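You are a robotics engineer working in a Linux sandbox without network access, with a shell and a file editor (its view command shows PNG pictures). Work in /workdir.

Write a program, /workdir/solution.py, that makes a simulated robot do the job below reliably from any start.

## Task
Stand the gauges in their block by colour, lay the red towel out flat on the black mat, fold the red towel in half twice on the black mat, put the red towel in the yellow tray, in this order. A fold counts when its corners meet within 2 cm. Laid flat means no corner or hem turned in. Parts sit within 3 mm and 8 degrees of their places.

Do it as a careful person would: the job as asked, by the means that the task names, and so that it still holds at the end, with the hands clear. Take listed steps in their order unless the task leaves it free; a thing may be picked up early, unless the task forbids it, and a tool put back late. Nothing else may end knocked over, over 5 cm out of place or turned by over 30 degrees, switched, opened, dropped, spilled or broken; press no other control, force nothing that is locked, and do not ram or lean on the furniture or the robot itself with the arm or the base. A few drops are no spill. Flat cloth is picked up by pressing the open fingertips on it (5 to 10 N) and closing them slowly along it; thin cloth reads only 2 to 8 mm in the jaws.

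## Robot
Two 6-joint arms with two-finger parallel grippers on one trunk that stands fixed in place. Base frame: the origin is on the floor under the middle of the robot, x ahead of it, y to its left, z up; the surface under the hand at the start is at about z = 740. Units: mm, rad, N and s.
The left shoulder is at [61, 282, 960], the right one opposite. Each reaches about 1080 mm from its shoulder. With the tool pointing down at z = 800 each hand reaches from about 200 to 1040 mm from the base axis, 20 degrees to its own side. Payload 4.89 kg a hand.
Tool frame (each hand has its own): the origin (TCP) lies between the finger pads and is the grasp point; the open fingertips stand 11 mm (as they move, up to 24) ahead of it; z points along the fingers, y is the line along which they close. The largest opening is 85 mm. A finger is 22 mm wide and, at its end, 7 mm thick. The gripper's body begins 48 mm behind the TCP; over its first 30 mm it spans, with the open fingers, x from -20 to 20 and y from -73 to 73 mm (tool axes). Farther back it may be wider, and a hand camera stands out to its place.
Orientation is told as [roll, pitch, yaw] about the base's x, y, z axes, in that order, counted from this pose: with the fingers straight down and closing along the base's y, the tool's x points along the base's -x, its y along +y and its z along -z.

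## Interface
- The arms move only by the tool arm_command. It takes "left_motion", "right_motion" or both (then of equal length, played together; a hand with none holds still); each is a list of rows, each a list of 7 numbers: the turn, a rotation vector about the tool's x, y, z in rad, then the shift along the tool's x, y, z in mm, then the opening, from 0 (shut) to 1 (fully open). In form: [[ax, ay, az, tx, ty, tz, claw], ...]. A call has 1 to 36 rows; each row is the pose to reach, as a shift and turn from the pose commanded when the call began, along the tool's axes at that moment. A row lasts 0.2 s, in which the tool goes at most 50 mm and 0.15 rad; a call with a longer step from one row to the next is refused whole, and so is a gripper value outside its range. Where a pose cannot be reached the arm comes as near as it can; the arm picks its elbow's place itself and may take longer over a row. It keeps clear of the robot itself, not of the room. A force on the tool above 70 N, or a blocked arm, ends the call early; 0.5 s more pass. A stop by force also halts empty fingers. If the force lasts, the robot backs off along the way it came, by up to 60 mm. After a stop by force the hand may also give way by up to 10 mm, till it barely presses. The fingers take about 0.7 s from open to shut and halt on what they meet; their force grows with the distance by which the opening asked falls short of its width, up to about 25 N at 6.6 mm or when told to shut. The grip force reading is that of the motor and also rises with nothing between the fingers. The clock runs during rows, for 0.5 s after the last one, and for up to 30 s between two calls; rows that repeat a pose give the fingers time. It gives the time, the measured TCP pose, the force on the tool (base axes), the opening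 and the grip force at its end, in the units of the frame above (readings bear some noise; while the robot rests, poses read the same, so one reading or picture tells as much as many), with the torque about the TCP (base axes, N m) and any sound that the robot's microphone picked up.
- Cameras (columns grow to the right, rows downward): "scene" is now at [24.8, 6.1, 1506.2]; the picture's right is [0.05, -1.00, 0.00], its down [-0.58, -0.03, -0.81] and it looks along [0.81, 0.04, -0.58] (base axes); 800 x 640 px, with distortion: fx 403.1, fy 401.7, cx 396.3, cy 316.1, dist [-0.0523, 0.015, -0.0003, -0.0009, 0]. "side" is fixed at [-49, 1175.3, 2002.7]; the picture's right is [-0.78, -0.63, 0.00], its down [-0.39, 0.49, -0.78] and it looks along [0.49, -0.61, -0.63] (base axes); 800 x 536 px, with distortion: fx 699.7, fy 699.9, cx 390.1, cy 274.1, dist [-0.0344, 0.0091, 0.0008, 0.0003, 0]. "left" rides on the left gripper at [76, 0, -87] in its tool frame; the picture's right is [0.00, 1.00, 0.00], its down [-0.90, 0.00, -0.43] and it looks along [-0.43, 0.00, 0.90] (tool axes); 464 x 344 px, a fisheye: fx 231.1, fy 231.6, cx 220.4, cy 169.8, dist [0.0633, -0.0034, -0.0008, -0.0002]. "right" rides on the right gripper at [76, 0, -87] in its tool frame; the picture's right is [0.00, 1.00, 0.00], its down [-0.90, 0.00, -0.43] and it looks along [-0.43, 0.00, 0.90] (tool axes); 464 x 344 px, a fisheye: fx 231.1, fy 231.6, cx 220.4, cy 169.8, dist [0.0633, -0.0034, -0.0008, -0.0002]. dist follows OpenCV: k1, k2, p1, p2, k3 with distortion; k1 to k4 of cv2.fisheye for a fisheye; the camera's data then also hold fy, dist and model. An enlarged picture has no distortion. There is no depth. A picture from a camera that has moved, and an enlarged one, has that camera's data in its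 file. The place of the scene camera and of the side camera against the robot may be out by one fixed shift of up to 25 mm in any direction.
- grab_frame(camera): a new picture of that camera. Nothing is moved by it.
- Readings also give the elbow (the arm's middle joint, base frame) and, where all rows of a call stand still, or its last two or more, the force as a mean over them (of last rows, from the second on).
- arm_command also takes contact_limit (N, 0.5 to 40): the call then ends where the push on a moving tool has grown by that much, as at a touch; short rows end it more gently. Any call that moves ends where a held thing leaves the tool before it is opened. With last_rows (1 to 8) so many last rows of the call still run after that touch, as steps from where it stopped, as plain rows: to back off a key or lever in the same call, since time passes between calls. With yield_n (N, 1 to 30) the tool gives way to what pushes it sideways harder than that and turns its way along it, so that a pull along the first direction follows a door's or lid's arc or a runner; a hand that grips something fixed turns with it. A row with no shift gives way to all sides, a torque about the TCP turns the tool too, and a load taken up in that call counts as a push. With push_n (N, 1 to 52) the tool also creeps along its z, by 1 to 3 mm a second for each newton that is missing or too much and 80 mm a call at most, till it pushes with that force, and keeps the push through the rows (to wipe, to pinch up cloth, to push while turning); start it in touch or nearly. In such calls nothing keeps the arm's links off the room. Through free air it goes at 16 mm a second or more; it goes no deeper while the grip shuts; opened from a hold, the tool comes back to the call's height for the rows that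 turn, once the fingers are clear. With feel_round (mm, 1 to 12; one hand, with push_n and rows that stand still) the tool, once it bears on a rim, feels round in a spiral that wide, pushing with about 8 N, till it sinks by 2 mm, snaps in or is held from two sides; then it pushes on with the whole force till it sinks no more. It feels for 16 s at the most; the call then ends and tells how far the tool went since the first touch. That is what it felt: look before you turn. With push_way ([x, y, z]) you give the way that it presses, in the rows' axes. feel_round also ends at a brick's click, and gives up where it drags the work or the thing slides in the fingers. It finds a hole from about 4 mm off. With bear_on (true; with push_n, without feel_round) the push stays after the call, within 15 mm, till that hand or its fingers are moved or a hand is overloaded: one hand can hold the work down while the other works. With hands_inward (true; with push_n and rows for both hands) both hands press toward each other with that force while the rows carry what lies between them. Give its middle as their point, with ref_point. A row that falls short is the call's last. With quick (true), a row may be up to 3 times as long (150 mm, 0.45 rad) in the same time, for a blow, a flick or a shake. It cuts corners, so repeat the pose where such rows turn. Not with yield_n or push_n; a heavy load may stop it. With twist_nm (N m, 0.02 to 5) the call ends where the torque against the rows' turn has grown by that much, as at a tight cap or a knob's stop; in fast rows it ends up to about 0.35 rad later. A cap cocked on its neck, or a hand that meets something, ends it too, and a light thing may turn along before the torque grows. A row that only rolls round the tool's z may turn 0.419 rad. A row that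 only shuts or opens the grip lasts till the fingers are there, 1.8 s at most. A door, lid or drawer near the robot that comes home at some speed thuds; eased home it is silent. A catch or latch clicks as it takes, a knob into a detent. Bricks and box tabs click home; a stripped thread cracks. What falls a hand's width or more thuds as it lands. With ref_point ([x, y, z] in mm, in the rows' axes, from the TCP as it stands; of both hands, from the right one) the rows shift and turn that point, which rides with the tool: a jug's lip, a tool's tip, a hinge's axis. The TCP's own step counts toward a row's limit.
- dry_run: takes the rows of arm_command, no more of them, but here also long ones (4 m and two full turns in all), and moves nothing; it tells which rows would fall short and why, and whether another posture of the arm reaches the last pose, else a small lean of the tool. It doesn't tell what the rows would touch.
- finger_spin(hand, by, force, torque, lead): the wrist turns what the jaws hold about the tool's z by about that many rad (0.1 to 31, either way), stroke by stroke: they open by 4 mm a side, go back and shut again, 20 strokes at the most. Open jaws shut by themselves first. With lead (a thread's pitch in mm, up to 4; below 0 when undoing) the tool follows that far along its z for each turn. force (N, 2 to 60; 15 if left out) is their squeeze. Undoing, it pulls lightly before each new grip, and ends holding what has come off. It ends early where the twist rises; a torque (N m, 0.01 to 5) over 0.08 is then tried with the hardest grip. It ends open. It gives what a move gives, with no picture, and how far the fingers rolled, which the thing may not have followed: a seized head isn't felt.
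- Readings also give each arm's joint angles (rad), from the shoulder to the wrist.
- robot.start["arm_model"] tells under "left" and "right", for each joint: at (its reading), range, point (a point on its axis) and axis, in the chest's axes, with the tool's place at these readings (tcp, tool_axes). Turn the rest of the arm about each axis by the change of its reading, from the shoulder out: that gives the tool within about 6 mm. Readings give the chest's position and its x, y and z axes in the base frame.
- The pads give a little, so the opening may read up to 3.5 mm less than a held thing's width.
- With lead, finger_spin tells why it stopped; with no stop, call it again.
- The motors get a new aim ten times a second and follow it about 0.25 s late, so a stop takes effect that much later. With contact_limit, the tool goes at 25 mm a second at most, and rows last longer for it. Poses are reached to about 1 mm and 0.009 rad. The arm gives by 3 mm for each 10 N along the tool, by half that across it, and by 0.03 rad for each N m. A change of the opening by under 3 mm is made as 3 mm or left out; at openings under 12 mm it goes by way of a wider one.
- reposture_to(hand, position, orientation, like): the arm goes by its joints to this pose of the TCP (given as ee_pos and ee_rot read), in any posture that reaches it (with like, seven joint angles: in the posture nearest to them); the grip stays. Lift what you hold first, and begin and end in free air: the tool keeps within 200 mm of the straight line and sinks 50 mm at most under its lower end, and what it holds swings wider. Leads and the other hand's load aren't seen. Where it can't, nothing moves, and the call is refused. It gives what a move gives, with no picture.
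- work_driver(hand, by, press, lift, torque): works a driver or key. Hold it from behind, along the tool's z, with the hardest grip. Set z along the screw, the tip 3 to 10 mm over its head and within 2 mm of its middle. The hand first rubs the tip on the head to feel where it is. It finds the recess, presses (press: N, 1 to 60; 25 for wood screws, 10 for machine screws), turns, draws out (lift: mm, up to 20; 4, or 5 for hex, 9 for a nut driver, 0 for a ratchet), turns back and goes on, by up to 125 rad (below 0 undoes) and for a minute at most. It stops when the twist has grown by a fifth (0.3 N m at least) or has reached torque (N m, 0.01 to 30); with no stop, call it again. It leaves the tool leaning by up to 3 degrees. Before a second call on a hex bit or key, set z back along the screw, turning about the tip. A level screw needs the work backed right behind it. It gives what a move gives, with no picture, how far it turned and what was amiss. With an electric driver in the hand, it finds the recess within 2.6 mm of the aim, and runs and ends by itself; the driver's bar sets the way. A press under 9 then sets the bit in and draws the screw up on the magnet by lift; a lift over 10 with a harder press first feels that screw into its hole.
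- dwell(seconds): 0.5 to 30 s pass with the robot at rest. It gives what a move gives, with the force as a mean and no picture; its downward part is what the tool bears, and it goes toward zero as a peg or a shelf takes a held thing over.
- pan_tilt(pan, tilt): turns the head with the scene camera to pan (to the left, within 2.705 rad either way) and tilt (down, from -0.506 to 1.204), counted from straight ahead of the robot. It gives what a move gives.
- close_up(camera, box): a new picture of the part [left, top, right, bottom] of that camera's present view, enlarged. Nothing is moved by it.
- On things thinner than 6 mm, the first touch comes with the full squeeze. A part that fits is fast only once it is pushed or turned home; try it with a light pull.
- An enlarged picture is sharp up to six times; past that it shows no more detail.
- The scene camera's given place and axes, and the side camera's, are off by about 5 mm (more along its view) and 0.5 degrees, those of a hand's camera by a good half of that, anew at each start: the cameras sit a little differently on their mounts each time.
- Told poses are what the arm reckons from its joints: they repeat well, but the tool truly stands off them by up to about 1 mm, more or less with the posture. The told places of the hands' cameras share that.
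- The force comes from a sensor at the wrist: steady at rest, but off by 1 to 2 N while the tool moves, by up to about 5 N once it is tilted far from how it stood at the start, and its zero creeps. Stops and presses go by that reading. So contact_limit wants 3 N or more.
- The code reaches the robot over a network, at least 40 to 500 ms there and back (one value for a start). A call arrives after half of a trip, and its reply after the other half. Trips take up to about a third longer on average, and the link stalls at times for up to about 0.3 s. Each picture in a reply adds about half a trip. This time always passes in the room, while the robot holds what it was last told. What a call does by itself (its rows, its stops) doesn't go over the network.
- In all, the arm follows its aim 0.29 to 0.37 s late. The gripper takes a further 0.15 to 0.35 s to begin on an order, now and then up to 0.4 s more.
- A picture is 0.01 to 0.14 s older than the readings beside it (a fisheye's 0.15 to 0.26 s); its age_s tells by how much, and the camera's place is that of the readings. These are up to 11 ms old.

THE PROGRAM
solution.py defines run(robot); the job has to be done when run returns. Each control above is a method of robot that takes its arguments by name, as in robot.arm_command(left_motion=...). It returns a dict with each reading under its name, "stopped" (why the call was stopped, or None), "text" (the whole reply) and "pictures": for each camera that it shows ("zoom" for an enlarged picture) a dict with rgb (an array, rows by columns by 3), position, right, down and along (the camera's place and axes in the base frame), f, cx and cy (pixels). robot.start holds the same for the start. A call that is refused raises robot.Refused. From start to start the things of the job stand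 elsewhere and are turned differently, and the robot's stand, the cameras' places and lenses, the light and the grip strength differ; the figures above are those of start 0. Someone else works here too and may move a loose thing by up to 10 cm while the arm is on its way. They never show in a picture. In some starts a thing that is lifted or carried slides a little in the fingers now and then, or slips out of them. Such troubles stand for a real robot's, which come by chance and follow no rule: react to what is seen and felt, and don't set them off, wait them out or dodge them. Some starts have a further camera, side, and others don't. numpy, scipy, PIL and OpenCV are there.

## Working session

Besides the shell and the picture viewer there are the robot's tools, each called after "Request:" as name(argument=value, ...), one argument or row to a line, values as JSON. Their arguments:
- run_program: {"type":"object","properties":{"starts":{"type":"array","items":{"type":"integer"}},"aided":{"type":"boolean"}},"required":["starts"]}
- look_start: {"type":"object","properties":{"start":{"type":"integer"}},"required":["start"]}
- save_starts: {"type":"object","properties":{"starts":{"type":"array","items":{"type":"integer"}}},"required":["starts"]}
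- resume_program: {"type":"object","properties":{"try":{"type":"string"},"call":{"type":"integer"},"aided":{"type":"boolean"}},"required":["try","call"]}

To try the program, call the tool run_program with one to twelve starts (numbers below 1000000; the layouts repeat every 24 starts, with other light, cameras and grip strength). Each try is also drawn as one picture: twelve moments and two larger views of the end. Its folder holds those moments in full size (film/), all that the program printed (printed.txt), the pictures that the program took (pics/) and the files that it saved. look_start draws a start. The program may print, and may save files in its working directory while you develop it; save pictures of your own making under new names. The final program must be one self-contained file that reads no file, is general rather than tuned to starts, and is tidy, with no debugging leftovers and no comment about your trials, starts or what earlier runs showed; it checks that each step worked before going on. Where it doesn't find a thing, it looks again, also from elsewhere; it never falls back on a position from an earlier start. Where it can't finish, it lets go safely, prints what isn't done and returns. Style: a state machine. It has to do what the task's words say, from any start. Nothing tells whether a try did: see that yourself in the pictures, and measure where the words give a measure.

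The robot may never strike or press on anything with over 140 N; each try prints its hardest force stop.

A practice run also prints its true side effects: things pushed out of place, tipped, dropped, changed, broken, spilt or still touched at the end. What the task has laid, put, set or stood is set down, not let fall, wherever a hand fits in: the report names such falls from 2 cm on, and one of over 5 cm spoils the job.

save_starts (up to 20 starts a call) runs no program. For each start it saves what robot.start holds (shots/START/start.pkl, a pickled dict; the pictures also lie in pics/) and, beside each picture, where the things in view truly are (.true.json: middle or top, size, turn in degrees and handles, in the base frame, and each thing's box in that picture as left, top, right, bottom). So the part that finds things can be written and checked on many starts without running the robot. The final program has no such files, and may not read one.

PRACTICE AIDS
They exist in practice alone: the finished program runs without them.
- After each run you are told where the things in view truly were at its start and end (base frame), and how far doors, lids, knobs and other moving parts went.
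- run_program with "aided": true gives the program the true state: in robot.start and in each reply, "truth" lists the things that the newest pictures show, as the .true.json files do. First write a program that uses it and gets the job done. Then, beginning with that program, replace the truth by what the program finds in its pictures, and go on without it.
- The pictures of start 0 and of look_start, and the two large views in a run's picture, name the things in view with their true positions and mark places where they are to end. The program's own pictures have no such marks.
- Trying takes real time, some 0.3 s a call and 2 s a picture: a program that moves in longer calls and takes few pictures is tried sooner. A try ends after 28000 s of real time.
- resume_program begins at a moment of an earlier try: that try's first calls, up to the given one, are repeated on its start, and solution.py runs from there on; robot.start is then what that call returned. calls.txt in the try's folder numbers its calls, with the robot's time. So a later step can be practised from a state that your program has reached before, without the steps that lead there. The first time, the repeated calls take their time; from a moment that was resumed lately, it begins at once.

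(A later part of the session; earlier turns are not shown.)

```bash
cd /workdir; cat src/55_towel_work.py
```

```text
# ---------------------------------------------------------------- working with the towel

TRAIL = 92.0
RIGHT_REACH = 1072.0
HALF_BELOW_GRIP = 143.0
CLAMP_ASIDE = 2.5
CREASE_INSET = 10.0
PACKET_GRIPS = ((24, 56.0), (30, 62.0))
# The way of the fingertips that lays down a towel hanging double, as (onwards, height above the mat):
# the hems slide from their first touch on, so that none turns under.
FOLD_COURSE = ((0, 175), (0, 175), (0, 151), (40, 138), (78, 119), (116, 88), (152, 50), (178, 26), (200, 18))
# The same, counted from the table's edge, so that the hems come to hang over it.
EDGE_COURSE = ((-12, 180), (-12, 180), (-12, 180), (-12, 122), (4, 118), (30, 100), (62, 70), (97, 34), (122, 18))
# The same for four layers, which have to be drawn farther before the lowest one lies taut.
LONG_COURSE = ((0, 175), (0, 175), (0, 151), (60, 132), (150, 112), (200, 92), (250, 60), (290, 30), (330, 18))


class TowelWork(ClothHands):
    """Spreads the towel on the mat, folds it twice and lays it in the tray."""

    def __init__(self, rig):
        super().__init__(rig)
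        self.mat = self.tray = self.span = None
        self.misses = self.pulls = 0
        self.touched = np.zeros(4, int)

    # -- looking

    def look_around(self):
        self.park(*HANDS)
        return self.rig.look("scene")

    def find_mat(self):
        """Find the mat from the head, measure it with the left hand, and correct the head's place by it."""
        rough = find_mat(self.look_around(), (680, -350), (1020, 400))
        if rough is None:
            raise Retry("the black mat is not in sight")
        self.mat = find_mat(self.overhead("left", rough, 250), rough[:2] - 60, rough[:2] + 60)
        if self.mat is None:
            raise Retry("the black mat is not in clear view")
        self.rig.seat["scene"][:3] += self.rig.views["scene"].axes.T @ (self.mat - rough)
        self.edge = find_table_edge(self.overhead("left", self.mat - AHEAD * (MAT_HALF + 40), 140), self.mat)
        log('mat', rough, self.mat, truth(None, 'black mat'), 'edge', self.edge)

    def find_tray(self):
        """Find the tray from the head; the hands have to be parked."""
        self.obstacles["tray"] = self.tray = Tray(self.rig.look("scene"), (650, -850), (1400, self.mat[1]))

    def find_towel(self):
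        """The towel's outline, wherever it lies on the table."""
        rough = Outline(self.look_around(), "towel", (520, -850), (1300, 750), TABLE + 8)
        low, high = rough.points.min(0), rough.points.max(0)
        hand = "left" if rough.middle[1] > self.mat[1] - 220 else "right"
        return self.watch(hand, (low + high) / 2, max(150.0, (high - low)[0] / 2 + 35, (high - low)[1] / 2))

    def watch_mat(self, centre, half=205):
        self.park("right")
        return self.watch("left", centre, half)

    # -- opening the towel

    def caught(self, success):
        self.misses = 0 if success else self.misses + 1
        if not success:
            raise Retry("the fingers did not catch the towel")

    def trail(self, corners):
        """Hang the towel from a corner and draw it over the table; returns its outline, and its tail."""
        grips = [corner for corner in corners if self.corner_grip("right", corner, self.misses)]
        if not grips:
            raise Retry("the towel is out of reach")
        self.park("left")
        corner = grips[self.misses // 2 % len(grips)]
        self.caught(self.pinch({"right": self.corner_grip("right", corner, self.misses)}, 10.0))
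        y = min(self.mat[1], 30.0)
        self.move_tips({"right": [vec(self.tips("right")[:2], 950)]}, 40)
        self.yaw["right"] = np.pi / 2 + self.twist["right"]
        self.move_tips({"right": [vec(720, self.tips("right")[1], 1190), vec(730, y + 110, 1190)]}, 40, 3)
        self.move_tips({"right": [vec(740, y + 20, 1055), vec(750, y - 130, 895), vec(760, y - 310, 770)]}, 25, 2)
        outline = self.watch("left", vec(770, y - 50), 195)
        tail = int(norm(outline.points - self.tips("right")).argmax())
        log('tail', norm(outline.at(tail) - self.tips('right')))
        return outline, tail

    def take_corner(self, outline):
        """Get one of the towel's own corners into the right hand: only then does it trail at full length."""
        corners = sorted(outline.corners(), key=lambda c: c.flaw)
        for last in (False, False, True):
            outline, tail = self.trail(corners)
            if last or norm(outline.at(tail) - self.tips("right")) > 1.18 * TOWEL_SIDE:
                return outline, tail
            self.release("right")
            corners = sorted(outline.corners(), key=lambda c: norm(c.place - outline.at(tail)) + 8 * c.flaw)

    def next_corner(self, outline, trailing=None):
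        """The corner that is most likely next to the held one, and how doubtful that is."""
        held = self.tips("right")

        def doubt(corner):
            reach = held - corner.place
            astray = 0 if trailing is None else 10 * max(0.0, 0.6 + unit(reach) @ trailing)
            return (corner.flaw + abs(norm(reach[:2]) - TOWEL_SIDE + 25) / 25
                    + norm(corner.sides - unit(reach)).min() / 0.4 + astray)
        corner = min(outline.corners(), key=doubt)
        log('next corner', corner.place, corner.flaw, doubt(corner), norm(held - corner.place))
        return corner, doubt(corner)

    def swing_out(self, outline, tail):
        """Lift a hem near the tail too, and lay the towel so that a corner next to the held one trails."""
        held, options = self.tips("right"), []
        for sense in (1, -1):
            index = tail + sense * np.arange(45, 160, 5)
            outward = outline.normals[index % len(outline.points)]
            facing = np.sum(outward * unit(outline.at(index) - held), axis=1)
            good = int(np.cumprod(facing > 0.45).sum())
            k = max(good - 8, 0)
            options.append((min(good, 15) - sense * 2, outline.at(index[k]), -outward[k]))
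        _, point, inward = max(options, key=lambda option: option[0])
        log('hem options', [(o[0], o[1].round()) for o in options])
        yaw = -0.5 + wrap(heading(inward) + 0.5, np.pi)
        self.caught(self.pinch({"left": (point + inward * 18, yaw, 50.0)}))
        span, y = norm(self.tips("left") - self.tips("right")) - 8, self.mat[1] - 10
        self.move_tips({hand: [vec(self.tips(hand)[:2], 880)] for hand in HANDS})
        self.sweep(span, y, [(650, 1060), (650, 1060), (650, 1020), (760, 920), (890, 810), (940, 772)])
        self.release("left")
        return self.watch("left", vec(790, y + 10), 195)

    def sweep(self, span, y, course, step=25.0):
        """Carry the held edge, span wide, along a course of (x, z)."""
        self.move_tips({hand: [vec(x, y + SIDE[hand] * span / 2, z) for x, z in course] for hand in HANDS},
                       step, 2)

    def open_up(self, outline):
        """From any heap to two neighbouring corners in the hands."""
        outline, tail = self.take_corner(outline)
        (corner, doubt), trailing = self.next_corner(outline), None
        if doubt > 2.0 or not self.corner_grip("left", corner, 0):
            outline, trailing = self.swing_out(outline, tail), -AHEAD
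        for size in range(len(CORNER_GRIPS)):
            grip = self.corner_grip("left", self.next_corner(outline, trailing)[0], size)
            if grip and self.pinch({"left": grip}):
                return
            self.release("left")
            outline = self.watch("left", outline.middle, 195)
        raise Retry("the fingers did not catch a second corner")

    def best_hem(self, outline):
        """Two clean corners within reach with a straight hem between them, and the side on which the towel lies."""
        corners, hems = outline.corners(), []
        for a, b in itertools.permutations(corners, 2):
            length, along = norm(b.place - a.place), unit(b.place - a.place)
            run = (b.index - a.index) % len(outline.points)
            if not 0.8 * TOWEL_SIDE < length < 1.07 * TOWEL_SIDE or run > 1.2 * length:
                continue
            inward = np.cross(UP, along)
            flaw = ((a.flaw + b.flaw) / 2 + abs(length - TOWEL_SIDE + 8) / 30
                    + outline.line(a.index + 10, a.index + run - 10)[2] / 10
                    + (norm(a.sides[0] - along) + norm(b.sides[1] + along)) / 0.7)
            ends = [copy.copy(a), copy.copy(b)]
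            ends[0].inward, ends[1].inward = unit(inward + along), unit(inward - along)
            for body, pair in ((1, ends), (-1, ends[::-1])):
                crossed = along[1] * body + 1
                if outline.area < 0.6 * TOWEL_SIDE ** 2 and (body < 0 or crossed > 0.3):
                    continue
                if flaw < 4.1 and crossed < 1.25 and all(self.corner_grip(h, c, 0, body) for h, c in zip(HANDS, pair)):
                    hems.append((flaw + crossed / 3, pair, body))
        log('hems', [(round(p[0], 1), p[2], p[1][0].place[:2].round().tolist(), p[1][1].place[:2].round().tolist()) for p in hems])
        return min(hems, key=lambda hem: hem[0])[1:] if hems else None

    def take_hem(self, pair, body):
        self.park("left")
        grips = {hand: self.corner_grip(hand, corner, self.misses, body) for hand, corner in zip(HANDS, pair)}
        self.caught(all(grips.values()) and self.pinch(grips))

    def stretch(self, body, untwist):
        """Hang the towel from the held hem and draw that taut; returns the share of the towel that shows."""
        rig, top = self.rig, vec(780, self.mat[1], 1100)
        for hand in HANDS:
            self.yaw[hand] = heading(AHEAD * body - LEFT * SIDE[hand]) + self.twist[hand]
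        self.yaw["right"] += untwist
        self.sweep(215, top[1], [top[::2]], 35)
        rig.move({hand: [(rig.aim[hand][0] + LEFT * SIDE[hand] * 52, None, None)] for hand in HANDS},
                 step=3, contact_limit=3)
        area = hanging_area(rig.zoom("scene", box_around(top - UP * 170, vec(0, 220, 200))), top)
        log('stretched', self.tips("left")[1] - self.tips("right")[1] - 5, untwist, area, rig.force('left'), rig.force('right'), tnote())
        return area

    def lay_out(self, body):
        """Stretch the held hem, turning a twist out of it, and draw the towel onto the mat; returns the outline."""
        x, y = self.mat[:2]
        self.move_tips({hand: [vec(self.tips(hand)[:2], 880)] for hand in HANDS})
        areas = {}
        for untwist in (0.0, -np.pi / 2, np.pi / 2):
            areas[untwist] = self.stretch(body, untwist)
            if not 0.42 < max(areas.values()) < 0.8:
                break
        if max(areas.values()) > areas[untwist] + 0.02:
            self.stretch(body, max(areas, key=areas.get))
        span = self.tips("left")[1] - self.tips("right")[1] - 5
        first = x + (160 if body > 0 else -215)
        self.sweep(span, y, [(first - body * along, z) for along, z in (
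            (0, 1090), (0, 1090), (0, 1045), (45, 1024), (130, 950), (250, 828), (310, 774), (360, 760))])
        self.release(*HANDS)
        self.pulls, self.touched = 0, np.zeros(4, int)
        return self.watch_mat(vec(first - body * 215, y))

    # -- smoothing

    def is_flat(self, quad):
        log('quad', quad.corners[:, :2].round().tolist(), 'len', quad.lengths.round(), 'gap', norm(quad.gaps).round(), 'bulge', quad.bulge,
            'rough', (1000 * np.array([quad.outline.roughness(c) for c in quad.corners])).round(1))
        return (quad.outline.whole and quad.outline.area > 0.975 * TOWEL_SIDE ** 2
                and quad.lengths.min() > TOWEL_SIDE - 9 and quad.bulge < 9 and norm(quad.gaps).max() < 7.5)

    def is_placed(self, quad):
        return (abs(quad.yaw) < 0.3 and abs(quad.corners - self.mat)[:, :2].max() < MAT_HALF - 4
                and quad.centre[0] < self.mat[0] + 25)

    def can_smooth(self, quad):
        """Whether drawing the towel to and fro along the mat may be enough to flatten it."""
        missing = abs(quad.missing() @ turn(UP, quad.yaw))
        return (quad.outline.area > 0.84 * TOWEL_SIDE ** 2 and abs(quad.yaw) < 0.25
                and self.pulls < (6 if self.is_flat(quad) else 4) and abs(quad.centre - self.mat)[1] < 70
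                and missing[:, 0].max() < 60 and missing[:, 1].max() < np.interp(self.pulls, (0, 1, 3), (40, 25, 16)))

    def smooth(self, quad):
        """Press on two corners and draw the towel over the mat, which turns out what lies under it."""
        onwards = quad.centre[0] < self.mat[0] - 15
        goal = self.mat + AHEAD * (-8 if self.is_flat(quad) else 14 if onwards else -40)
        length = np.clip(abs(goal - quad.centre)[0], 30, 100)
        shift = vec(length if onwards else -length, np.clip((goal - quad.centre)[1], -length / 4, length / 4), 0)
        swing = turn(UP, -np.clip(quad.yaw, -length / 900, length / 900))
        ends = quad.corners[[0, 3] if onwards else [1, 2]] - quad.gaps[[0, 3] if onwards else [1, 2]]
        spread = unit(ends[0] - ends[1]) * np.clip((TOWEL_SIDE - norm(ends[0] - ends[1])) / 2, 1, 10)
        starts = ends + unit(quad.centre - ends) * 27
        stops = quad.centre + shift + (starts - quad.centre) @ swing.T + [spread, -spread]
        log('smooth', shift, spread, quad.missing()[:, :2].round().tolist())
        self.pulls += 1
        self.rub(dict(zip(HANDS, zip(starts, stops))))
        return self.watch_mat(quad.centre + shift)

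    def is_open(self, quad):
        """Whether nothing but the tips of the corners can be amiss."""
        return quad.outline.area > 0.965 * TOWEL_SIDE ** 2 and quad.lengths.min() > TOWEL_SIDE - 10

    def blunt_corners(self, quad):
        """The corners of an open towel whose tips may stand up or be turned in, and have not been seen to."""
        gaps = norm(quad.gaps)
        return [k for k in range(4) if self.is_open(quad) and 30 > gaps[k] > (3.8, 7.5, 99.0)[self.touched[k]]
                and quad.corners[k, 0] > self.edge + 15]

    def turn_out(self, quad):
        """Brush blunt corners outwards and press them flat."""
        strokes = {}
        for k in self.blunt_corners(quad):
            corner, inward = quad.corners[k], unit(quad.centre - quad.corners[k])
            if HANDS[k // 2] not in strokes:
                strokes[HANDS[k // 2]] = (corner + inward * 70, corner + inward * 13)
                self.touched[k] += 1
        log('turn out', True, list(strokes), norm(quad.gaps).round())
        self.park(*(hand for hand in HANDS if hand not in strokes))
        self.rub(strokes, brush=True)
        return self.watch_mat(quad.centre)

    # -- folding

    def fold_once(self, quad):
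        """Lift the middles of the side hems, so that the halves hang together, and lay them on the mat.

        Returns whether the halves are equally long; the fingers keep their hold.
        """
        sides = dict(zip(HANDS, (quad.side(1), quad.side(3))))
        across = unit(sides["left"][0] - sides["right"][0])
        self.caught(self.pinch({hand: (middle - across * SIDE[hand] * 22, heading(-across * SIDE[hand]), 56.0)
                                for hand, (middle, _) in sides.items()}, 3.0))
        self.span = norm(self.tips("left") - self.tips("right")) - 1
        self.move_tips({hand: [vec(self.tips(hand)[:2], 925)] for hand in HANDS}, 25)
        self.yaw = {hand: -SIDE[hand] * np.pi / 2 for hand in HANDS}
        x, y = self.mat[0] - 215, self.mat[1] + np.clip(30 - self.mat[1], -40, 40)
        self.sweep(self.span, y, [(x, 925)] + [(x + along, MAT_TOP + up) for along, up in FOLD_COURSE])
        middle = vec(x + 110, y, MAT_TOP)
        view = self.rig.zoom("scene", box_around(middle, vec(120, 190, 0)))
        points = Outline(view, "towel", middle[:2] - (130, 220), middle[:2] + (130, 220)).points
        lengths = [self.tips(hand)[0] - points[abs(points[:, 1] - self.tips(hand)[1]) < 14, 0].min(initial=x + 400)
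                   for hand in HANDS]
        log('halves', terr(1), np.array(lengths), tnote())
        return all(abs(length - HALF_BELOW_GRIP) < 11 for length in lengths)

    def bring_to_edge(self):
        """Lay the folded towel down anew with its hems over the table's edge, where both can be taken at once."""
        x, y = (self.tips("left") + self.tips("right"))[:2] / 2
        self.sweep(self.span, y, [(x - 25, MAT_TOP + 100), (x - 75, MAT_TOP + 178)]
                   + [(self.edge + along, MAT_TOP + up) for along, up in EDGE_COURSE])
        self.release(*HANDS)
        return self.watch_mat(vec(self.edge + 70, y), 160)

    def is_at_edge(self, quad):
        """Whether the towel lies folded once, with its hems hanging over the table's edge."""
        log('once', terr(1), quad.corners[:, :2].round().tolist(), 'len', quad.lengths.round(), 'gap', norm(quad.gaps).round(), 'bulge', quad.bulge, tnote())
        return (abs(quad.corners[[0, 3], 0] - self.edge - 146).max() < 12 and quad.bulge < 14
                and quad.corners[[1, 2], 0].max() < self.edge and abs(quad.lengths[[0, 2]] - TOWEL_SIDE).max() < 14)

    def clamp_hems(self, y):
        """Close the left hand's fingers, from above and below, on the hems that hang over the table's edge."""
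        rig, axes, opening = self.rig, level_tool(0.0), 70.0
        x = self.edge - 60
        rig.move({"left": [(vec(x, y + 60, 900), axes, opening), (vec(x, y, 800), None, None),
                           (vec(x, y, MAT_TOP), None, None)]}, step=40, settle=2)
        goal = vec(self.edge - 4 - tip_ahead(0), y, MAT_TOP)
        rig.go("left", goal, axes, step=8, settle=2)
        if norm(rig.measured("left")[0] - goal) > 3:
            raise Retry("a hand did not get to the towel")
        rig.move({"left": [(None, None, opening * share) for share in vec(np.linspace(1, 0, 7)[1:], 0, 0, 0)]})
        log('clamped', rig.measured('left')[0], rig.width('left'), rig.force('left'), tnote())
        return rig.width("left") > 1.7

    def fold_again(self, quad):
        """Lift the middles of the crease and of both hems, and lay the halves on the mat towards the right."""
        rig = self.rig
        hem, crease = quad.corners[[1, 2]].mean(0), quad.corners[[0, 3]].mean(0)
        crease[0] = quad.side(0)[0][0]
        self.caught(self.clamp_hems(hem[1] - CLAMP_ASIDE))
        self.caught(self.pinch({"right": (crease - AHEAD * CREASE_INSET, 0.0, 52.0)}, 5.0))
        near, far = (place * [1, 1, 0] + UP * MAT_TOP for place in (rig.aim["left"][0], self.tips("right")))
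        first = min(self.mat[1] + 190, 255.0)
        scale = min(1.0, (first - self.mat[1] + 195) / LONG_COURSE[-1][0])
        course = [((0, 0, 60), 0, 0), ((40, 0, 180), 0, 0), ((40, 0, 180), 0, 0)]
        course += [((80, first - near[1] - along * scale, up), np.interp(up, (26, 50, 119, 151), (1.42, 1.14, 0.28, 0)),
                    np.interp(up, (30, 120), (0.25, 0))) for along, up in LONG_COURSE]
        paths = {hand: [] for hand in HANDS}
        for shift, roll, pitch in course:
            axes = turn(LEFT, pitch) @ level_tool(roll)
            paths["left"].append((near + shift + UP * 4 + (AHEAD - axes[:, 2]) * tip_ahead(0), axes, None))
            paths["right"].append((*fingertips_at("right", far + shift, 0.0), None))
        self.carry(rig.rows(paths, 25, 2))
        log('laid', terr(2), rig.width('left'), rig.measured('left')[0] - near - course[-1][0], self.tips('right') - far - course[-1][0], tnote())
        closed = vec(self.tips("right")[:2], MAT_TOP + 9)
        rig.go("right", *fingertips_at("right", closed, 0.0), step=4, settle=2)
        self.release("right", opening=16.0)
        self.even_layers()
        return self.watch("right", closed + (-70, 75, 0), 130)

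    def even_layers(self):
        """Stroke the uppermost layer, which the fold has drawn short, away from the clamp; then let go."""
        rig = self.rig
        start = vec(rig.aim["left"][0][:2] + (18, 58), MAT_TOP)
        self.hover({"right": (*fingertips_at("right", start, 0.0, RUB_OPENING, True), RUB_OPENING)}, 8.0)
        self.press({"right": [HOLD] * 6 + [(rig.aim["right"][0] + LEFT * 46, None, None), HOLD]}, 4.0, 6.0, stay=True)
        log('stroked', terr(2), tnote())
        rig.squeeze("left", 16.0)
        rig.go("left", rig.aim["left"][0] - AHEAD * 50 + UP * 8, step=8, settle=1)
        log('unclamped', terr(2), tnote())
        rig.aim["right"] = (rig.measured("right")[0], rig.aim["right"][1])
        rig.move({"right": [(rig.aim["right"][0] + UP * up, None, None) for up in (15, 90)]}, step=20)
        self.park("left")

    def is_folded_twice(self, quad):
        log('twice', terr(2), quad.corners[:, :2].round().tolist(), 'len', quad.lengths.round(), 'gap', norm(quad.gaps).round(), 'bulge', quad.bulge, round(quad.outline.area / TOWEL_SIDE ** 2, 3), tnote())
        return (0.235 < quad.outline.area / TOWEL_SIDE ** 2 < 0.295 and quad.bulge < 18
                and abs(quad.lengths - TOWEL_SIDE / 2 - 4).max() < 16)

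    # -- the tray

    def watch_tray(self):
        """Measure the tray with the left hand's camera, which stays clear of the right arm's way."""
        near = self.tray.centre
        sight = near - vec(860, self.mat[1] + 140, 1080)
        place, axes = viewpoint(near, norm(sight), heading(sight), np.arctan2(norm(sight[:2]), -sight[2]))
        if norm(self.rig.aim["left"][0] - place) > 30:
            self.rig.travel("left", place, axes, FULL_OPEN, settle=2)
        view = self.rig.zoom("left", box_around(near, vec(230, 230, 0)))
        self.obstacles["tray"] = self.tray = Tray(view, near[:2] - 290, near[:2] + 290)

    def take_packet(self, quad):
        """Pinch the packet's closed corner across the diagonal, which catches all layers and shifts none."""
        out = unit(quad.corners[3] - quad.corners[1])
        inset, opening = PACKET_GRIPS[self.misses % len(PACKET_GRIPS)]
        corner = quad.corners[3] - quad.gaps[3] / 2
        held = self.pinch({"right": (vec((corner - out * inset)[:2], MAT_TOP), heading(out), opening)}, 9.0)
        log('regrip', self.rig.width('right'), terr(2), tnote())
        return held

    def course_to_tray(self):
        """Fingertip spots and yaws that draw the packet along its diagonal until it lies in the tray."""
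        tray, out = self.tray, way(self.yaw["right"])
        first, last = self.tips("right") - out * TRAIL, tray.centre - tray.inward * 8
        diagonal = heading(tray.inward) - np.pi / 4
        final = way(diagonal + np.clip(wrap(heading(last - first) - diagonal), -0.08, 0.03))
        nearer = -way(heading(tray.inward) - np.clip(2 * (heading(tray.inward) - bearing_of("right", last)), 0, 0.7))
        while norm((last + final * TRAIL)[:2] - (60, -420)) > RIGHT_REACH:
            last = last + nearer
        bow, t = norm((last - first)[:2]) * 0.3, np.linspace(0, 1, 201)[:, None]
        curve = ((1 - t) ** 3 * first + 3 * (1 - t) ** 2 * t * (first + out * bow)
                 + 3 * (1 - t) * t ** 2 * (last - final * bow * 1.5) + t ** 3 * last) * [1, 1, 0]
        course = []
        for middle, ahead in zip(curve[10::10], unit(np.gradient(curve, axis=0))[10::10]):
            spot, yaw = middle + ahead * TRAIL, heading(ahead)
            spot -= way(bearing_of("right", spot)) * max(0.0, norm(spot[:2] - (60, -420)) - RIGHT_REACH)
            spot[2] = MAT_TOP + min(np.interp(tray.spread(spot) - TRAY_HALF, (20, 75), (56, 20)),
                                    np.interp(norm(middle - curve[-1]), (0, 50, 140, 220), (20, 28, 44, 56)))
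            for _ in range(15):
                place, axes = fingertips_at("right", spot, yaw)
                if tray.distance(hand_points(0.0) @ axes.T + place).min() > 9:
                    break
                spot = spot + UP * 2
            course.append((spot, yaw))
        return course

    def draw(self, course):
        self.carry(self.rig.rows({"right": [(*fingertips_at("right", *point), None) for point in course]}, 15, 2))
        self.yaw["right"] = course[-1][1]

    def stow(self, quad):
        """Take the packet by its closed corner and draw it over the rim into the tray."""
        self.watch_tray()
        self.caught(self.take_packet(quad))
        before, course = self.tray, self.course_to_tray()
        outside = max(1, sum(before.spread(spot) > TRAY_HALF for spot, _ in course))
        self.draw(course[:outside])
        log('at rim', terr(2), tnote())
        self.watch_tray()
        self.draw(self.course_to_tray() if norm(self.tray.centre - before.centre) > 15 else course[outside:])
        log('in tray', terr(2), self.tips('right'), norm(split(self.rig.measured('right')[1])[1]), self.rig.force('right'), tnote())
        self.release("right", opening=30.0)
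        self.park("left")
        return self.watch("right", self.tray.centre, 165)

    def is_stowed(self, outline):
        quad = Quad(outline)
        log('stowed', terr(2), self.tray.spread(outline.points).max(), 'len', quad.lengths.round(), 'gap', norm(quad.gaps).round(), 'bulge', quad.bulge, round(outline.area / TOWEL_SIDE ** 2, 3))
        return self.tray.spread(outline.points).max() < TRAY_HALF + 12
```

```bash
cd /workdir; cat src/10_base.py
```

```text
import copy
import itertools

import numpy as np
import cv2
from scipy import ndimage, optimize
from scipy.spatial.transform import Rotation

TABLE = 740.0
HANDS = ("left", "right")
SIDE = {"left": 1.0, "right": -1.0}
UP = np.array([0.0, 0.0, 1.0])
TOOL_DOWN = np.diag([-1.0, 1.0, -1.0])
FULL_OPEN = 85.0
CAMERA = np.array([76.0, 0.0, -87.0])
CAMERA_AXES = np.array([[0.0, -0.902, -0.4317], [1.0, 0.0, 0.0], [0.0, -0.4317, 0.902]])
HOLD = (None, None, None)

# Hue, its spread, and the saturations between which a pixel begins to count.
HUES = {"red": (1, 8, 0.2, 0.55), "orange": (23, 4.5, 0.35, 0.68), "yellow": (48, 6, 0.25, 0.6),
        "green": (135, 20, 0.15, 0.45), "blue": (222, 14, 0.25, 0.52), "wood": (32.5, 5, 0.25, 0.42),
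        "stand": (215, 35, 0.03, 0.08), "towel": (1, 12, 0.08, 0.42)}


class Failed(Exception):
    """A step that could not be brought to its end."""


class Retry(Exception):
    """Something was not as expected: look again and choose anew."""


# ---------------------------------------------------------------- geometry

def vec(*parts):
    return np.hstack(parts).astype(float)


def unit(v):
    v = np.asarray(v, float)
    return v / (np.linalg.norm(v, axis=-1, keepdims=True) + 1e-12)


def norm(v):
    return np.linalg.norm(v, axis=-1)


def wrap(angle, period=2 * np.pi):
    return (angle + period / 2) % period - period / 2


def heading(v):
    return float(np.arctan2(v[1], v[0]))


def way(angle):
    return np.array([np.cos(angle), np.sin(angle), 0.0])


def turn(axis, angle):
    return Rotation.from_rotvec(np.asarray(axis, float) * angle).as_matrix()


def turn_between(a, b):
    return Rotation.from_matrix(a.T @ b).as_rotvec()


def tool(yaw=0.0, lean=0.0):
    """Tool axes: turned by yaw, the fingers leaning by lean towards the heading yaw."""
    return turn(UP, yaw) @ turn([0, 1, 0], -lean) @ TOOL_DOWN


def split(axes):
    """Tool axes as a yaw and a swing (a rotation vector) away from straight down."""
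    pivot = np.cross(-UP, axes[:, 2])
    swing = unit(pivot) * np.arctan2(norm(pivot), -axes[2, 2])
    return heading(-(turn(swing, -1) @ axes)[:, 0]), swing


def tip_ahead(width):
    """How far the fingertips stand ahead of the TCP at this opening."""
    sine = -0.096 + width / 114.3
    return 11.0 + 57.15 * (np.sqrt(1 - sine ** 2) - 0.766)


def arm_posture(hand, place, axes):
    """How far the arm's joints wind the tool round, the reach to spare (mm), and the wrist joints' places."""
    base = vec(60, 420 * SIDE[hand], 960)
    wrist = place - 242 * axes[:, 2]
    out = (wrist - base)[:2]
    bearing = heading(out) + np.arcsin(np.clip(134 * SIDE[hand] / norm(out), -1, 1))
    across = way(bearing + np.pi / 2)
    link = unit(np.cross(axes[:, 2], across))
    joint = wrist - 100 * link
    stretch = np.hypot((joint - base) @ way(bearing), joint[2] - base[2])
    roll = np.arctan2(link @ axes[:, 1], -link @ axes[:, 0])
    spare = min(816 - stretch, stretch - 200, (3.03 - abs(roll)) * 300, (0.92 - abs(axes[:, 2] @ across)) * 500)
    return bearing - roll, spare, np.array([wrist, joint, joint + across * SIDE[hand] * 127])


def spare_reach(hand, place, axes):
    return arm_posture(hand, place, axes)[1]


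def within_reach(hand, place, axes):
    """The place, drawn towards the shoulder as far as the arm's length demands."""
    inwards = unit(vec((60, 420 * SIDE[hand]) - place[:2], 0))
    for _ in range(40):
        if spare_reach(hand, place, axes) > 3 or spare_reach(hand, place + inwards, axes) <= spare_reach(hand, place, axes):
            break
        place = place + inwards * 4
    return place


def hand_points(width):
    """Points on the skin of the gripper and its camera, in the tool frame."""
    tip, inner, points = tip_ahead(width), width / 2, []
    for back in (0, 5, 10, 15, 20, 26, 32, 38, 46, 54, 62):
        outer = np.interp(back, (0, 18, 38, 66), (inner + 7.5, inner + 9, inner + 16, 70))
        half = np.interp(back, (20, 38, 54), (11, 14, 20))
        for y in np.linspace(inner, outer, 2 + int((outer - inner) / 14)):
            points += [(x, y * s, tip - back) for x in np.linspace(-half, half, 5) for s in (1, -1)]
    points += [(x, y, z) for x in (-20, 0, 20) for y in np.linspace(-73, 73, 13) for z in (-48, -63, -78)]
    points += [way(a) * 43 + UP * z for a in np.arange(16) * np.pi / 8 for z in range(-80, -200, -20)]
    points += [CAMERA + (x, y, z) for x in (-36, -18, 0, 20) for y in (-20, 0, 20) for z in (-24, -8, 10)]
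    return np.array(points, float)


# ---------------------------------------------------------------- cameras

class Picture:
    """A picture with its camera model."""

    def __init__(self, data):
        self.rgb = np.ascontiguousarray(data["rgb"])
        self.place = np.array(data["position"], float)
        axes = np.array([data["right"], data["down"], data["along"]], float).T
        u, _, vt = np.linalg.svd(axes)
        self.axes = u @ vt
        self.focal = np.array([data["f"], data.get("fy", data["f"])], float)
        self.centre = np.array([data["cx"], data["cy"]], float)
        self.model = data.get("model") if data.get("dist") is not None else None
        self.dist = np.array(data["dist"], float) if self.model else None
        self.size = np.array(self.rgb.shape[1::-1])
        self.told = (self.place, self.axes)
        self.white = np.full(3, 140.0)
        self.fingers = np.zeros(self.rgb.shape[:2], np.float32)
        self.maps = {}

    def mount(self, offset):
        """Correct the told pose by a shift and a turn in the camera's own axes."""
        place, axes = self.told
        self.place = place + axes @ offset[:3]
        self.axes = axes @ Rotation.from_rotvec(offset[3:]).as_matrix()
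        return self

    def mark_fingers(self, place, axes, width):
        """Note which pixels of a hand camera's picture show that hand's own fingers."""
        points = hand_points(width)
        for side in (1, -1):
            finger = points[(points[:, 1] * side > 0) & (points[:, 2] > -47)] * [1.1, 1.02, 1] + UP
            for part in (finger[finger[:, 2] > -12], finger[finger[:, 2] < 0]):
                part = part @ axes.T + place
                part = part[unit(part - self.place) @ self.axes[:, 2] > 0.1]
                if len(part):
                    cv2.fillConvexPoly(self.fingers, cv2.convexHull(self.pixel(part).astype(np.int32)), 1.0)

    def pixel(self, points):
        x, y, z = np.moveaxis((np.asarray(points, float) - self.place) @ self.axes, -1, 0)
        if self.model == "fisheye":
            r = np.hypot(x, y) + 1e-9
            t = np.arctan2(r, z)
            scale = t * np.polyval(vec(self.dist[::-1], 1), t * t) / r
            u, v = x * scale, y * scale
        else:
            z = np.maximum(z, 1e-3)
            u, v = x / z, y / z
            if self.model:
                k1, k2, p1, p2, k3 = self.dist
                r2 = u * u + v * v
                s = 1 + r2 * (k1 + r2 * (k2 + r2 * k3))
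                u, v = (u * s + 2 * p1 * u * v + p2 * (r2 + 2 * u * u),
                        v * s + p1 * (r2 + 2 * v * v) + 2 * p2 * u * v)
        return np.stack([u, v], -1) * self.focal + self.centre

    def ray(self, pixels):
        pixels = np.asarray(pixels, float)
        flat = (pixels.reshape(-1, 2) - self.centre) / self.focal
        if self.model == "fisheye":
            bent = norm(flat) + 1e-9
            t = bent.copy()
            for _ in range(12):
                t = bent / np.polyval(vec(self.dist[::-1], 1), t * t)
            rays = np.c_[flat * (np.sin(t) / bent)[:, None], np.cos(t)]
        else:
            if self.model:
                flat = cv2.undistortPoints(flat[:, None], np.eye(3), self.dist)[:, 0]
            rays = unit(np.c_[flat, np.ones(len(flat))])
        return (rays @ self.axes.T).reshape(pixels.shape[:-1] + (3,))

    def on_level(self, pixels, z):
        rays = self.ray(pixels)
        return self.place + rays * ((z - self.place[2]) / np.minimum(rays[..., 2:], -1e-3))

    def shows(self, points, margin=0):
        at = self.pixel(points)
        return np.all((at >= margin) & (at <= self.size - 1 - margin), axis=-1)

    def read(self, image, points, outside=0.0):
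        """The values of an image of this picture's size at points of the room."""
        at = self.pixel(points).astype(np.float32)
        flat = at.reshape(-1, 2)
        padded = np.pad(flat, ((0, -len(flat) % 256), (0, 0))).reshape(-1, 256, 2)
        values = cv2.remap(image, padded, None, cv2.INTER_LINEAR,
                           borderMode=cv2.BORDER_CONSTANT, borderValue=[outside] * 4)
        return values.reshape((-1,) + image.shape[2:])[:len(flat)].reshape(at.shape[:-1] + image.shape[2:])

    def likeness(self, name):
        """For each pixel, from 0 to 1, how well it fits a named colour."""
        if "hsv" not in self.maps:
            balanced = cv2.GaussianBlur((self.rgb / self.white).astype(np.float32), (0, 0), 0.8)
            self.maps["hsv"] = cv2.split(cv2.cvtColor(balanced, cv2.COLOR_RGB2HSV))
        if name not in self.maps:
            hue, saturation, value = self.maps["hsv"]
            if name == "black":
                fit = ramp(np.log(value + 0.02), np.log(0.8), np.log(0.28)) * ramp(saturation, 0.5, 0.3)
                fit = fit * (1 - self.fingers)
            elif name == "mat":
                fit = ramp(value, 0.75, 0.6) * ramp(saturation, 0.4, 0.25)
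            else:
                middle, spread, pale, full = HUES[name]
                fit = (ramp(abs(wrap(hue - middle, 360)), 1.7 * spread, spread)
                       * ramp(saturation, pale, full) * ramp(value, 0.1, 0.2))
                if name == "stand":
                    fit = fit * ramp(value, 0.65, 0.8) * ramp(saturation, 0.35, 0.25)
            self.maps[name] = fit.astype(np.float32)
        return self.maps[name]


def ramp(x, zero, one):
    return np.clip((x - zero) / (one - zero), 0, 1)


def level_grid(low, high, step, z):
    """Points on a level; rows run along x and columns along y."""
    x, y = np.meshgrid(np.arange(low[0], high[0], step), np.arange(low[1], high[1], step), indexing="ij")
    return np.stack([x, y, np.full_like(x, z, dtype=float)], -1)


def find_edges(view, image, points, normals, reach):
    """How far along each normal the image falls off most steeply, and by how much."""
    steps = np.linspace(-reach, reach, 33)
    profiles = view.read(image, points[:, None] + normals[:, None] * steps[:, None], np.nan)
    fall = np.nan_to_num(-ndimage.gaussian_filter1d(profiles, 1.3, axis=1, order=1, mode="nearest"))
    best = np.clip((fall * (1 - 0.6 * (steps / reach) ** 2)).argmax(1), 1, 31)
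    before, peak, after = (fall[np.arange(len(best)), best + k] for k in (-1, 0, 1))
    between = np.clip(0.5 * (after - before) / np.maximum(2 * peak - before - after, 1e-6), -1, 1)
    strength = np.clip(peak * max(3.3, 16.0 / reach), 0, 1)
    return steps[best] + between * reach / 16, strength


def solve_robustly(slopes, misses, weights, scale, damping):
    """Least squares in which misses far beyond scale count for little."""
    change, trust = np.zeros(slopes.shape[1]), weights
    for _ in range(5):
        change = np.linalg.solve(slopes.T @ (slopes * trust[:, None]) + np.diag(damping),
                                 slopes.T @ (trust * misses))
        trust = weights / (1 + ((misses - slopes @ change) / scale) ** 2) ** 2
    return change, trust


# ---------------------------------------------------------------- the robot

class Rig:
    """The robot, moved by poses in the base frame."""

    def __init__(self, robot):
        self.robot = robot
        self.now = dict(robot.start)
        self.views = {name: Picture(data) for name, data in robot.start["pictures"].items()}
        self.seat = {name: np.zeros(6) for name in self.views}
        self.white = {name: np.full(3, 140.0) for name in self.views}
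        self.aim = {h: self.measured(h) for h in HANDS}
        self.opening = {h: min(FULL_OPEN, self.width(h)) for h in HANDS}

    def call(self, control, **arguments):
        reply = getattr(self.robot, control)(**arguments)
        self.now.update({k: v for k, v in reply.items() if k != "pictures"})
        return reply

    def measured(self, hand):
        axes = Rotation.from_euler("xyz", self.now[hand + "_ee_rot"]).as_matrix() @ TOOL_DOWN
        return np.array(self.now[hand + "_ee_pos"], float), axes

    def width(self, hand):
        return float(self.now[hand + "_grip_width"])

    def force(self, hand):
        return np.array(self.now[hand + "_wrist_force"], float)

    def joints(self, hand):
        return np.array(self.now[hand + "_joint angles"], float)

    def rows(self, paths, step, settle=0):
        """Cut paths of (place, axes, opening) into poses a row apart, in step for both hands."""
        last = {h: (*self.aim[h], self.opening[h]) for h in paths}
        poses = {h: [] for h in paths}
        for i in range(max(len(path) for path in paths.values())):
            goal, turns, count = {}, {}, 1
            for h, path in paths.items():
                given = path[min(i, len(path) - 1)]
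                place, axes, opening = (old if new is None else new for old, new in zip(last[h], given))
                goal[h] = (place if given[0] is None else within_reach(h, place, axes), axes, opening)
                turns[h] = []
                for place, axes, _ in (last[h], goal[h]):
                    yaw, swing = split(axes)
                    winding = arm_posture(h, place, axes)[0]
                    turns[h].append(vec(winding + wrap(yaw - winding), swing))
                change = turns[h][1] - turns[h][0]
                count = max(count, norm(goal[h][0] - last[h][0]) / step,
                            (abs(change[0]) + norm(change[1:])) / 0.145)
            count = int(np.ceil(count - 1e-6))
            for h in paths:
                (p0, _, w0), (p1, _, w1), (t0, t1) = last[h], goal[h], turns[h]
                for share in np.arange(1, count + 1) / count:
                    t = t0 + (t1 - t0) * share
                    poses[h].append((p0 + (p1 - p0) * share, turn(t[1:], 1) @ tool(t[0]),
                                     w0 + (w1 - w0) * share))
            last = goal
        return {h: p + p[-1:] * settle for h, p in poses.items()}

    def play(self, poses, **options):
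        """Send poses as rows; stop at the first call that ends early."""
        total = len(next(iter(poses.values())))
        for first in range(0, total, 36):
            motions = {}
            for h, track in poses.items():
                place, axes = self.aim[h]
                motions[h + "_motion"] = [
                    vec(turn_between(axes, a), axes.T @ (p - place),
                        np.clip(w / FULL_OPEN, 0, 1)).tolist()
                    for p, a, w in track[first:first + 36]]
            reply = self.call("arm_command", **motions, **options)
            for h, track in poses.items():
                place, axes, self.opening[h] = track[first:first + 36][-1]
                got, got_axes = self.measured(h)
                strayed = norm(got - place) > 2.5 or norm(turn_between(axes, got_axes)) > 0.02
                self.aim[h] = (got, got_axes) if strayed or reply["stopped"] else (place, axes)
            if reply["stopped"]:
                break
        return reply

    def move(self, paths, step=48.0, settle=0, **options):
        return self.play(self.rows(paths, step, settle), **options)

    def go(self, hand, place=None, axes=None, opening=None, **options):
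        return self.move({hand: [(place, axes, opening)]}, **options)

    def trim(self, hand, place, axes):
        """Come to a pose as exactly as the readings tell."""
        self.go(hand, place, axes, step=15, settle=2)
        if norm(self.measured(hand)[0] - place) > 0.4:
            self.aim[hand] = self.measured(hand)
            self.go(hand, place, axes, step=15, settle=2)

    def travel(self, hand, place, axes, opening=None, height=890.0, settle=1):
        """Go to a pose by way of a safe height."""
        here = self.aim[hand][0]
        path = []
        if here[2] < height - 1:
            path += [(vec(here[:2], height), None, None)] * 2
        path.append((vec(place[:2], max(place[2], height)), axes, opening))
        if place[2] < height - 1:
            path += [HOLD, HOLD, (place, axes, opening)]
        return self.move({hand: path}, settle=settle)

    def squeeze(self, hand, opening, rows=5):
        return self.move({hand: [(None, None, opening)]}, settle=rows)

    def develop(self, camera, data):
        view = Picture(data).mount(self.seat[camera])
        view.white = self.white[camera]
        if camera in HANDS:
            view.mark_fingers(*self.measured(camera), self.width(camera))
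        return view

    def look(self, camera):
        self.views[camera] = self.develop(camera, self.call("grab_frame", camera=camera)["pictures"][camera])
        return self.views[camera]

    def zoom(self, camera, points, margin=4):
        """An enlarged picture of these points of the room."""
        lens = self.views[camera]
        if camera in HANDS:
            place, axes = self.measured(camera)
            lens.told = (place + axes @ CAMERA, axes @ CAMERA_AXES)
            lens.mount(self.seat[camera])
        at = lens.pixel(points)
        low = np.clip(at.min(0) - margin, 0, lens.size - 41)
        high = np.clip(at.max(0) + margin, low + 40, lens.size - 1)
        box = [int(b) for b in vec(low, high)]
        return self.develop(camera, self.call("close_up", camera=camera, box=box)["pictures"]["zoom"])

    def balance(self, camera, view, low, high):
        """Take the bare table top in this picture as grey."""
        grid = level_grid(low, high, 6, TABLE).reshape(-1, 3)
        colours = view.read(view.rgb, grid[view.shows(grid)]).astype(float)
        colours = colours[colours.min(1) > 0.72 * colours.max(1)]
        if len(colours) > 50:
            bright = colours.sum(1)
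            self.white[camera] = np.median(colours[bright > 0.75 * np.percentile(bright, 85)], axis=0)
        view.white, view.maps = self.white[camera], {}


def viewpoint(target, distance, yaw=0.0, slant=0.0):
    """The tool pose from which its camera sees the target, clear of the fingers, at this slant."""
    axes = tool(yaw, slant - 0.2)
    sight = turn(UP, yaw) @ vec(np.sin(slant), 0, -np.cos(slant))
    return target - sight * distance - axes @ CAMERA, axes


def box_around(centre, half):
    return np.array([centre + np.array([x, y, z]) * half for x in (-1, 1) for y in (-1, 1) for z in (-1, 1)])
```

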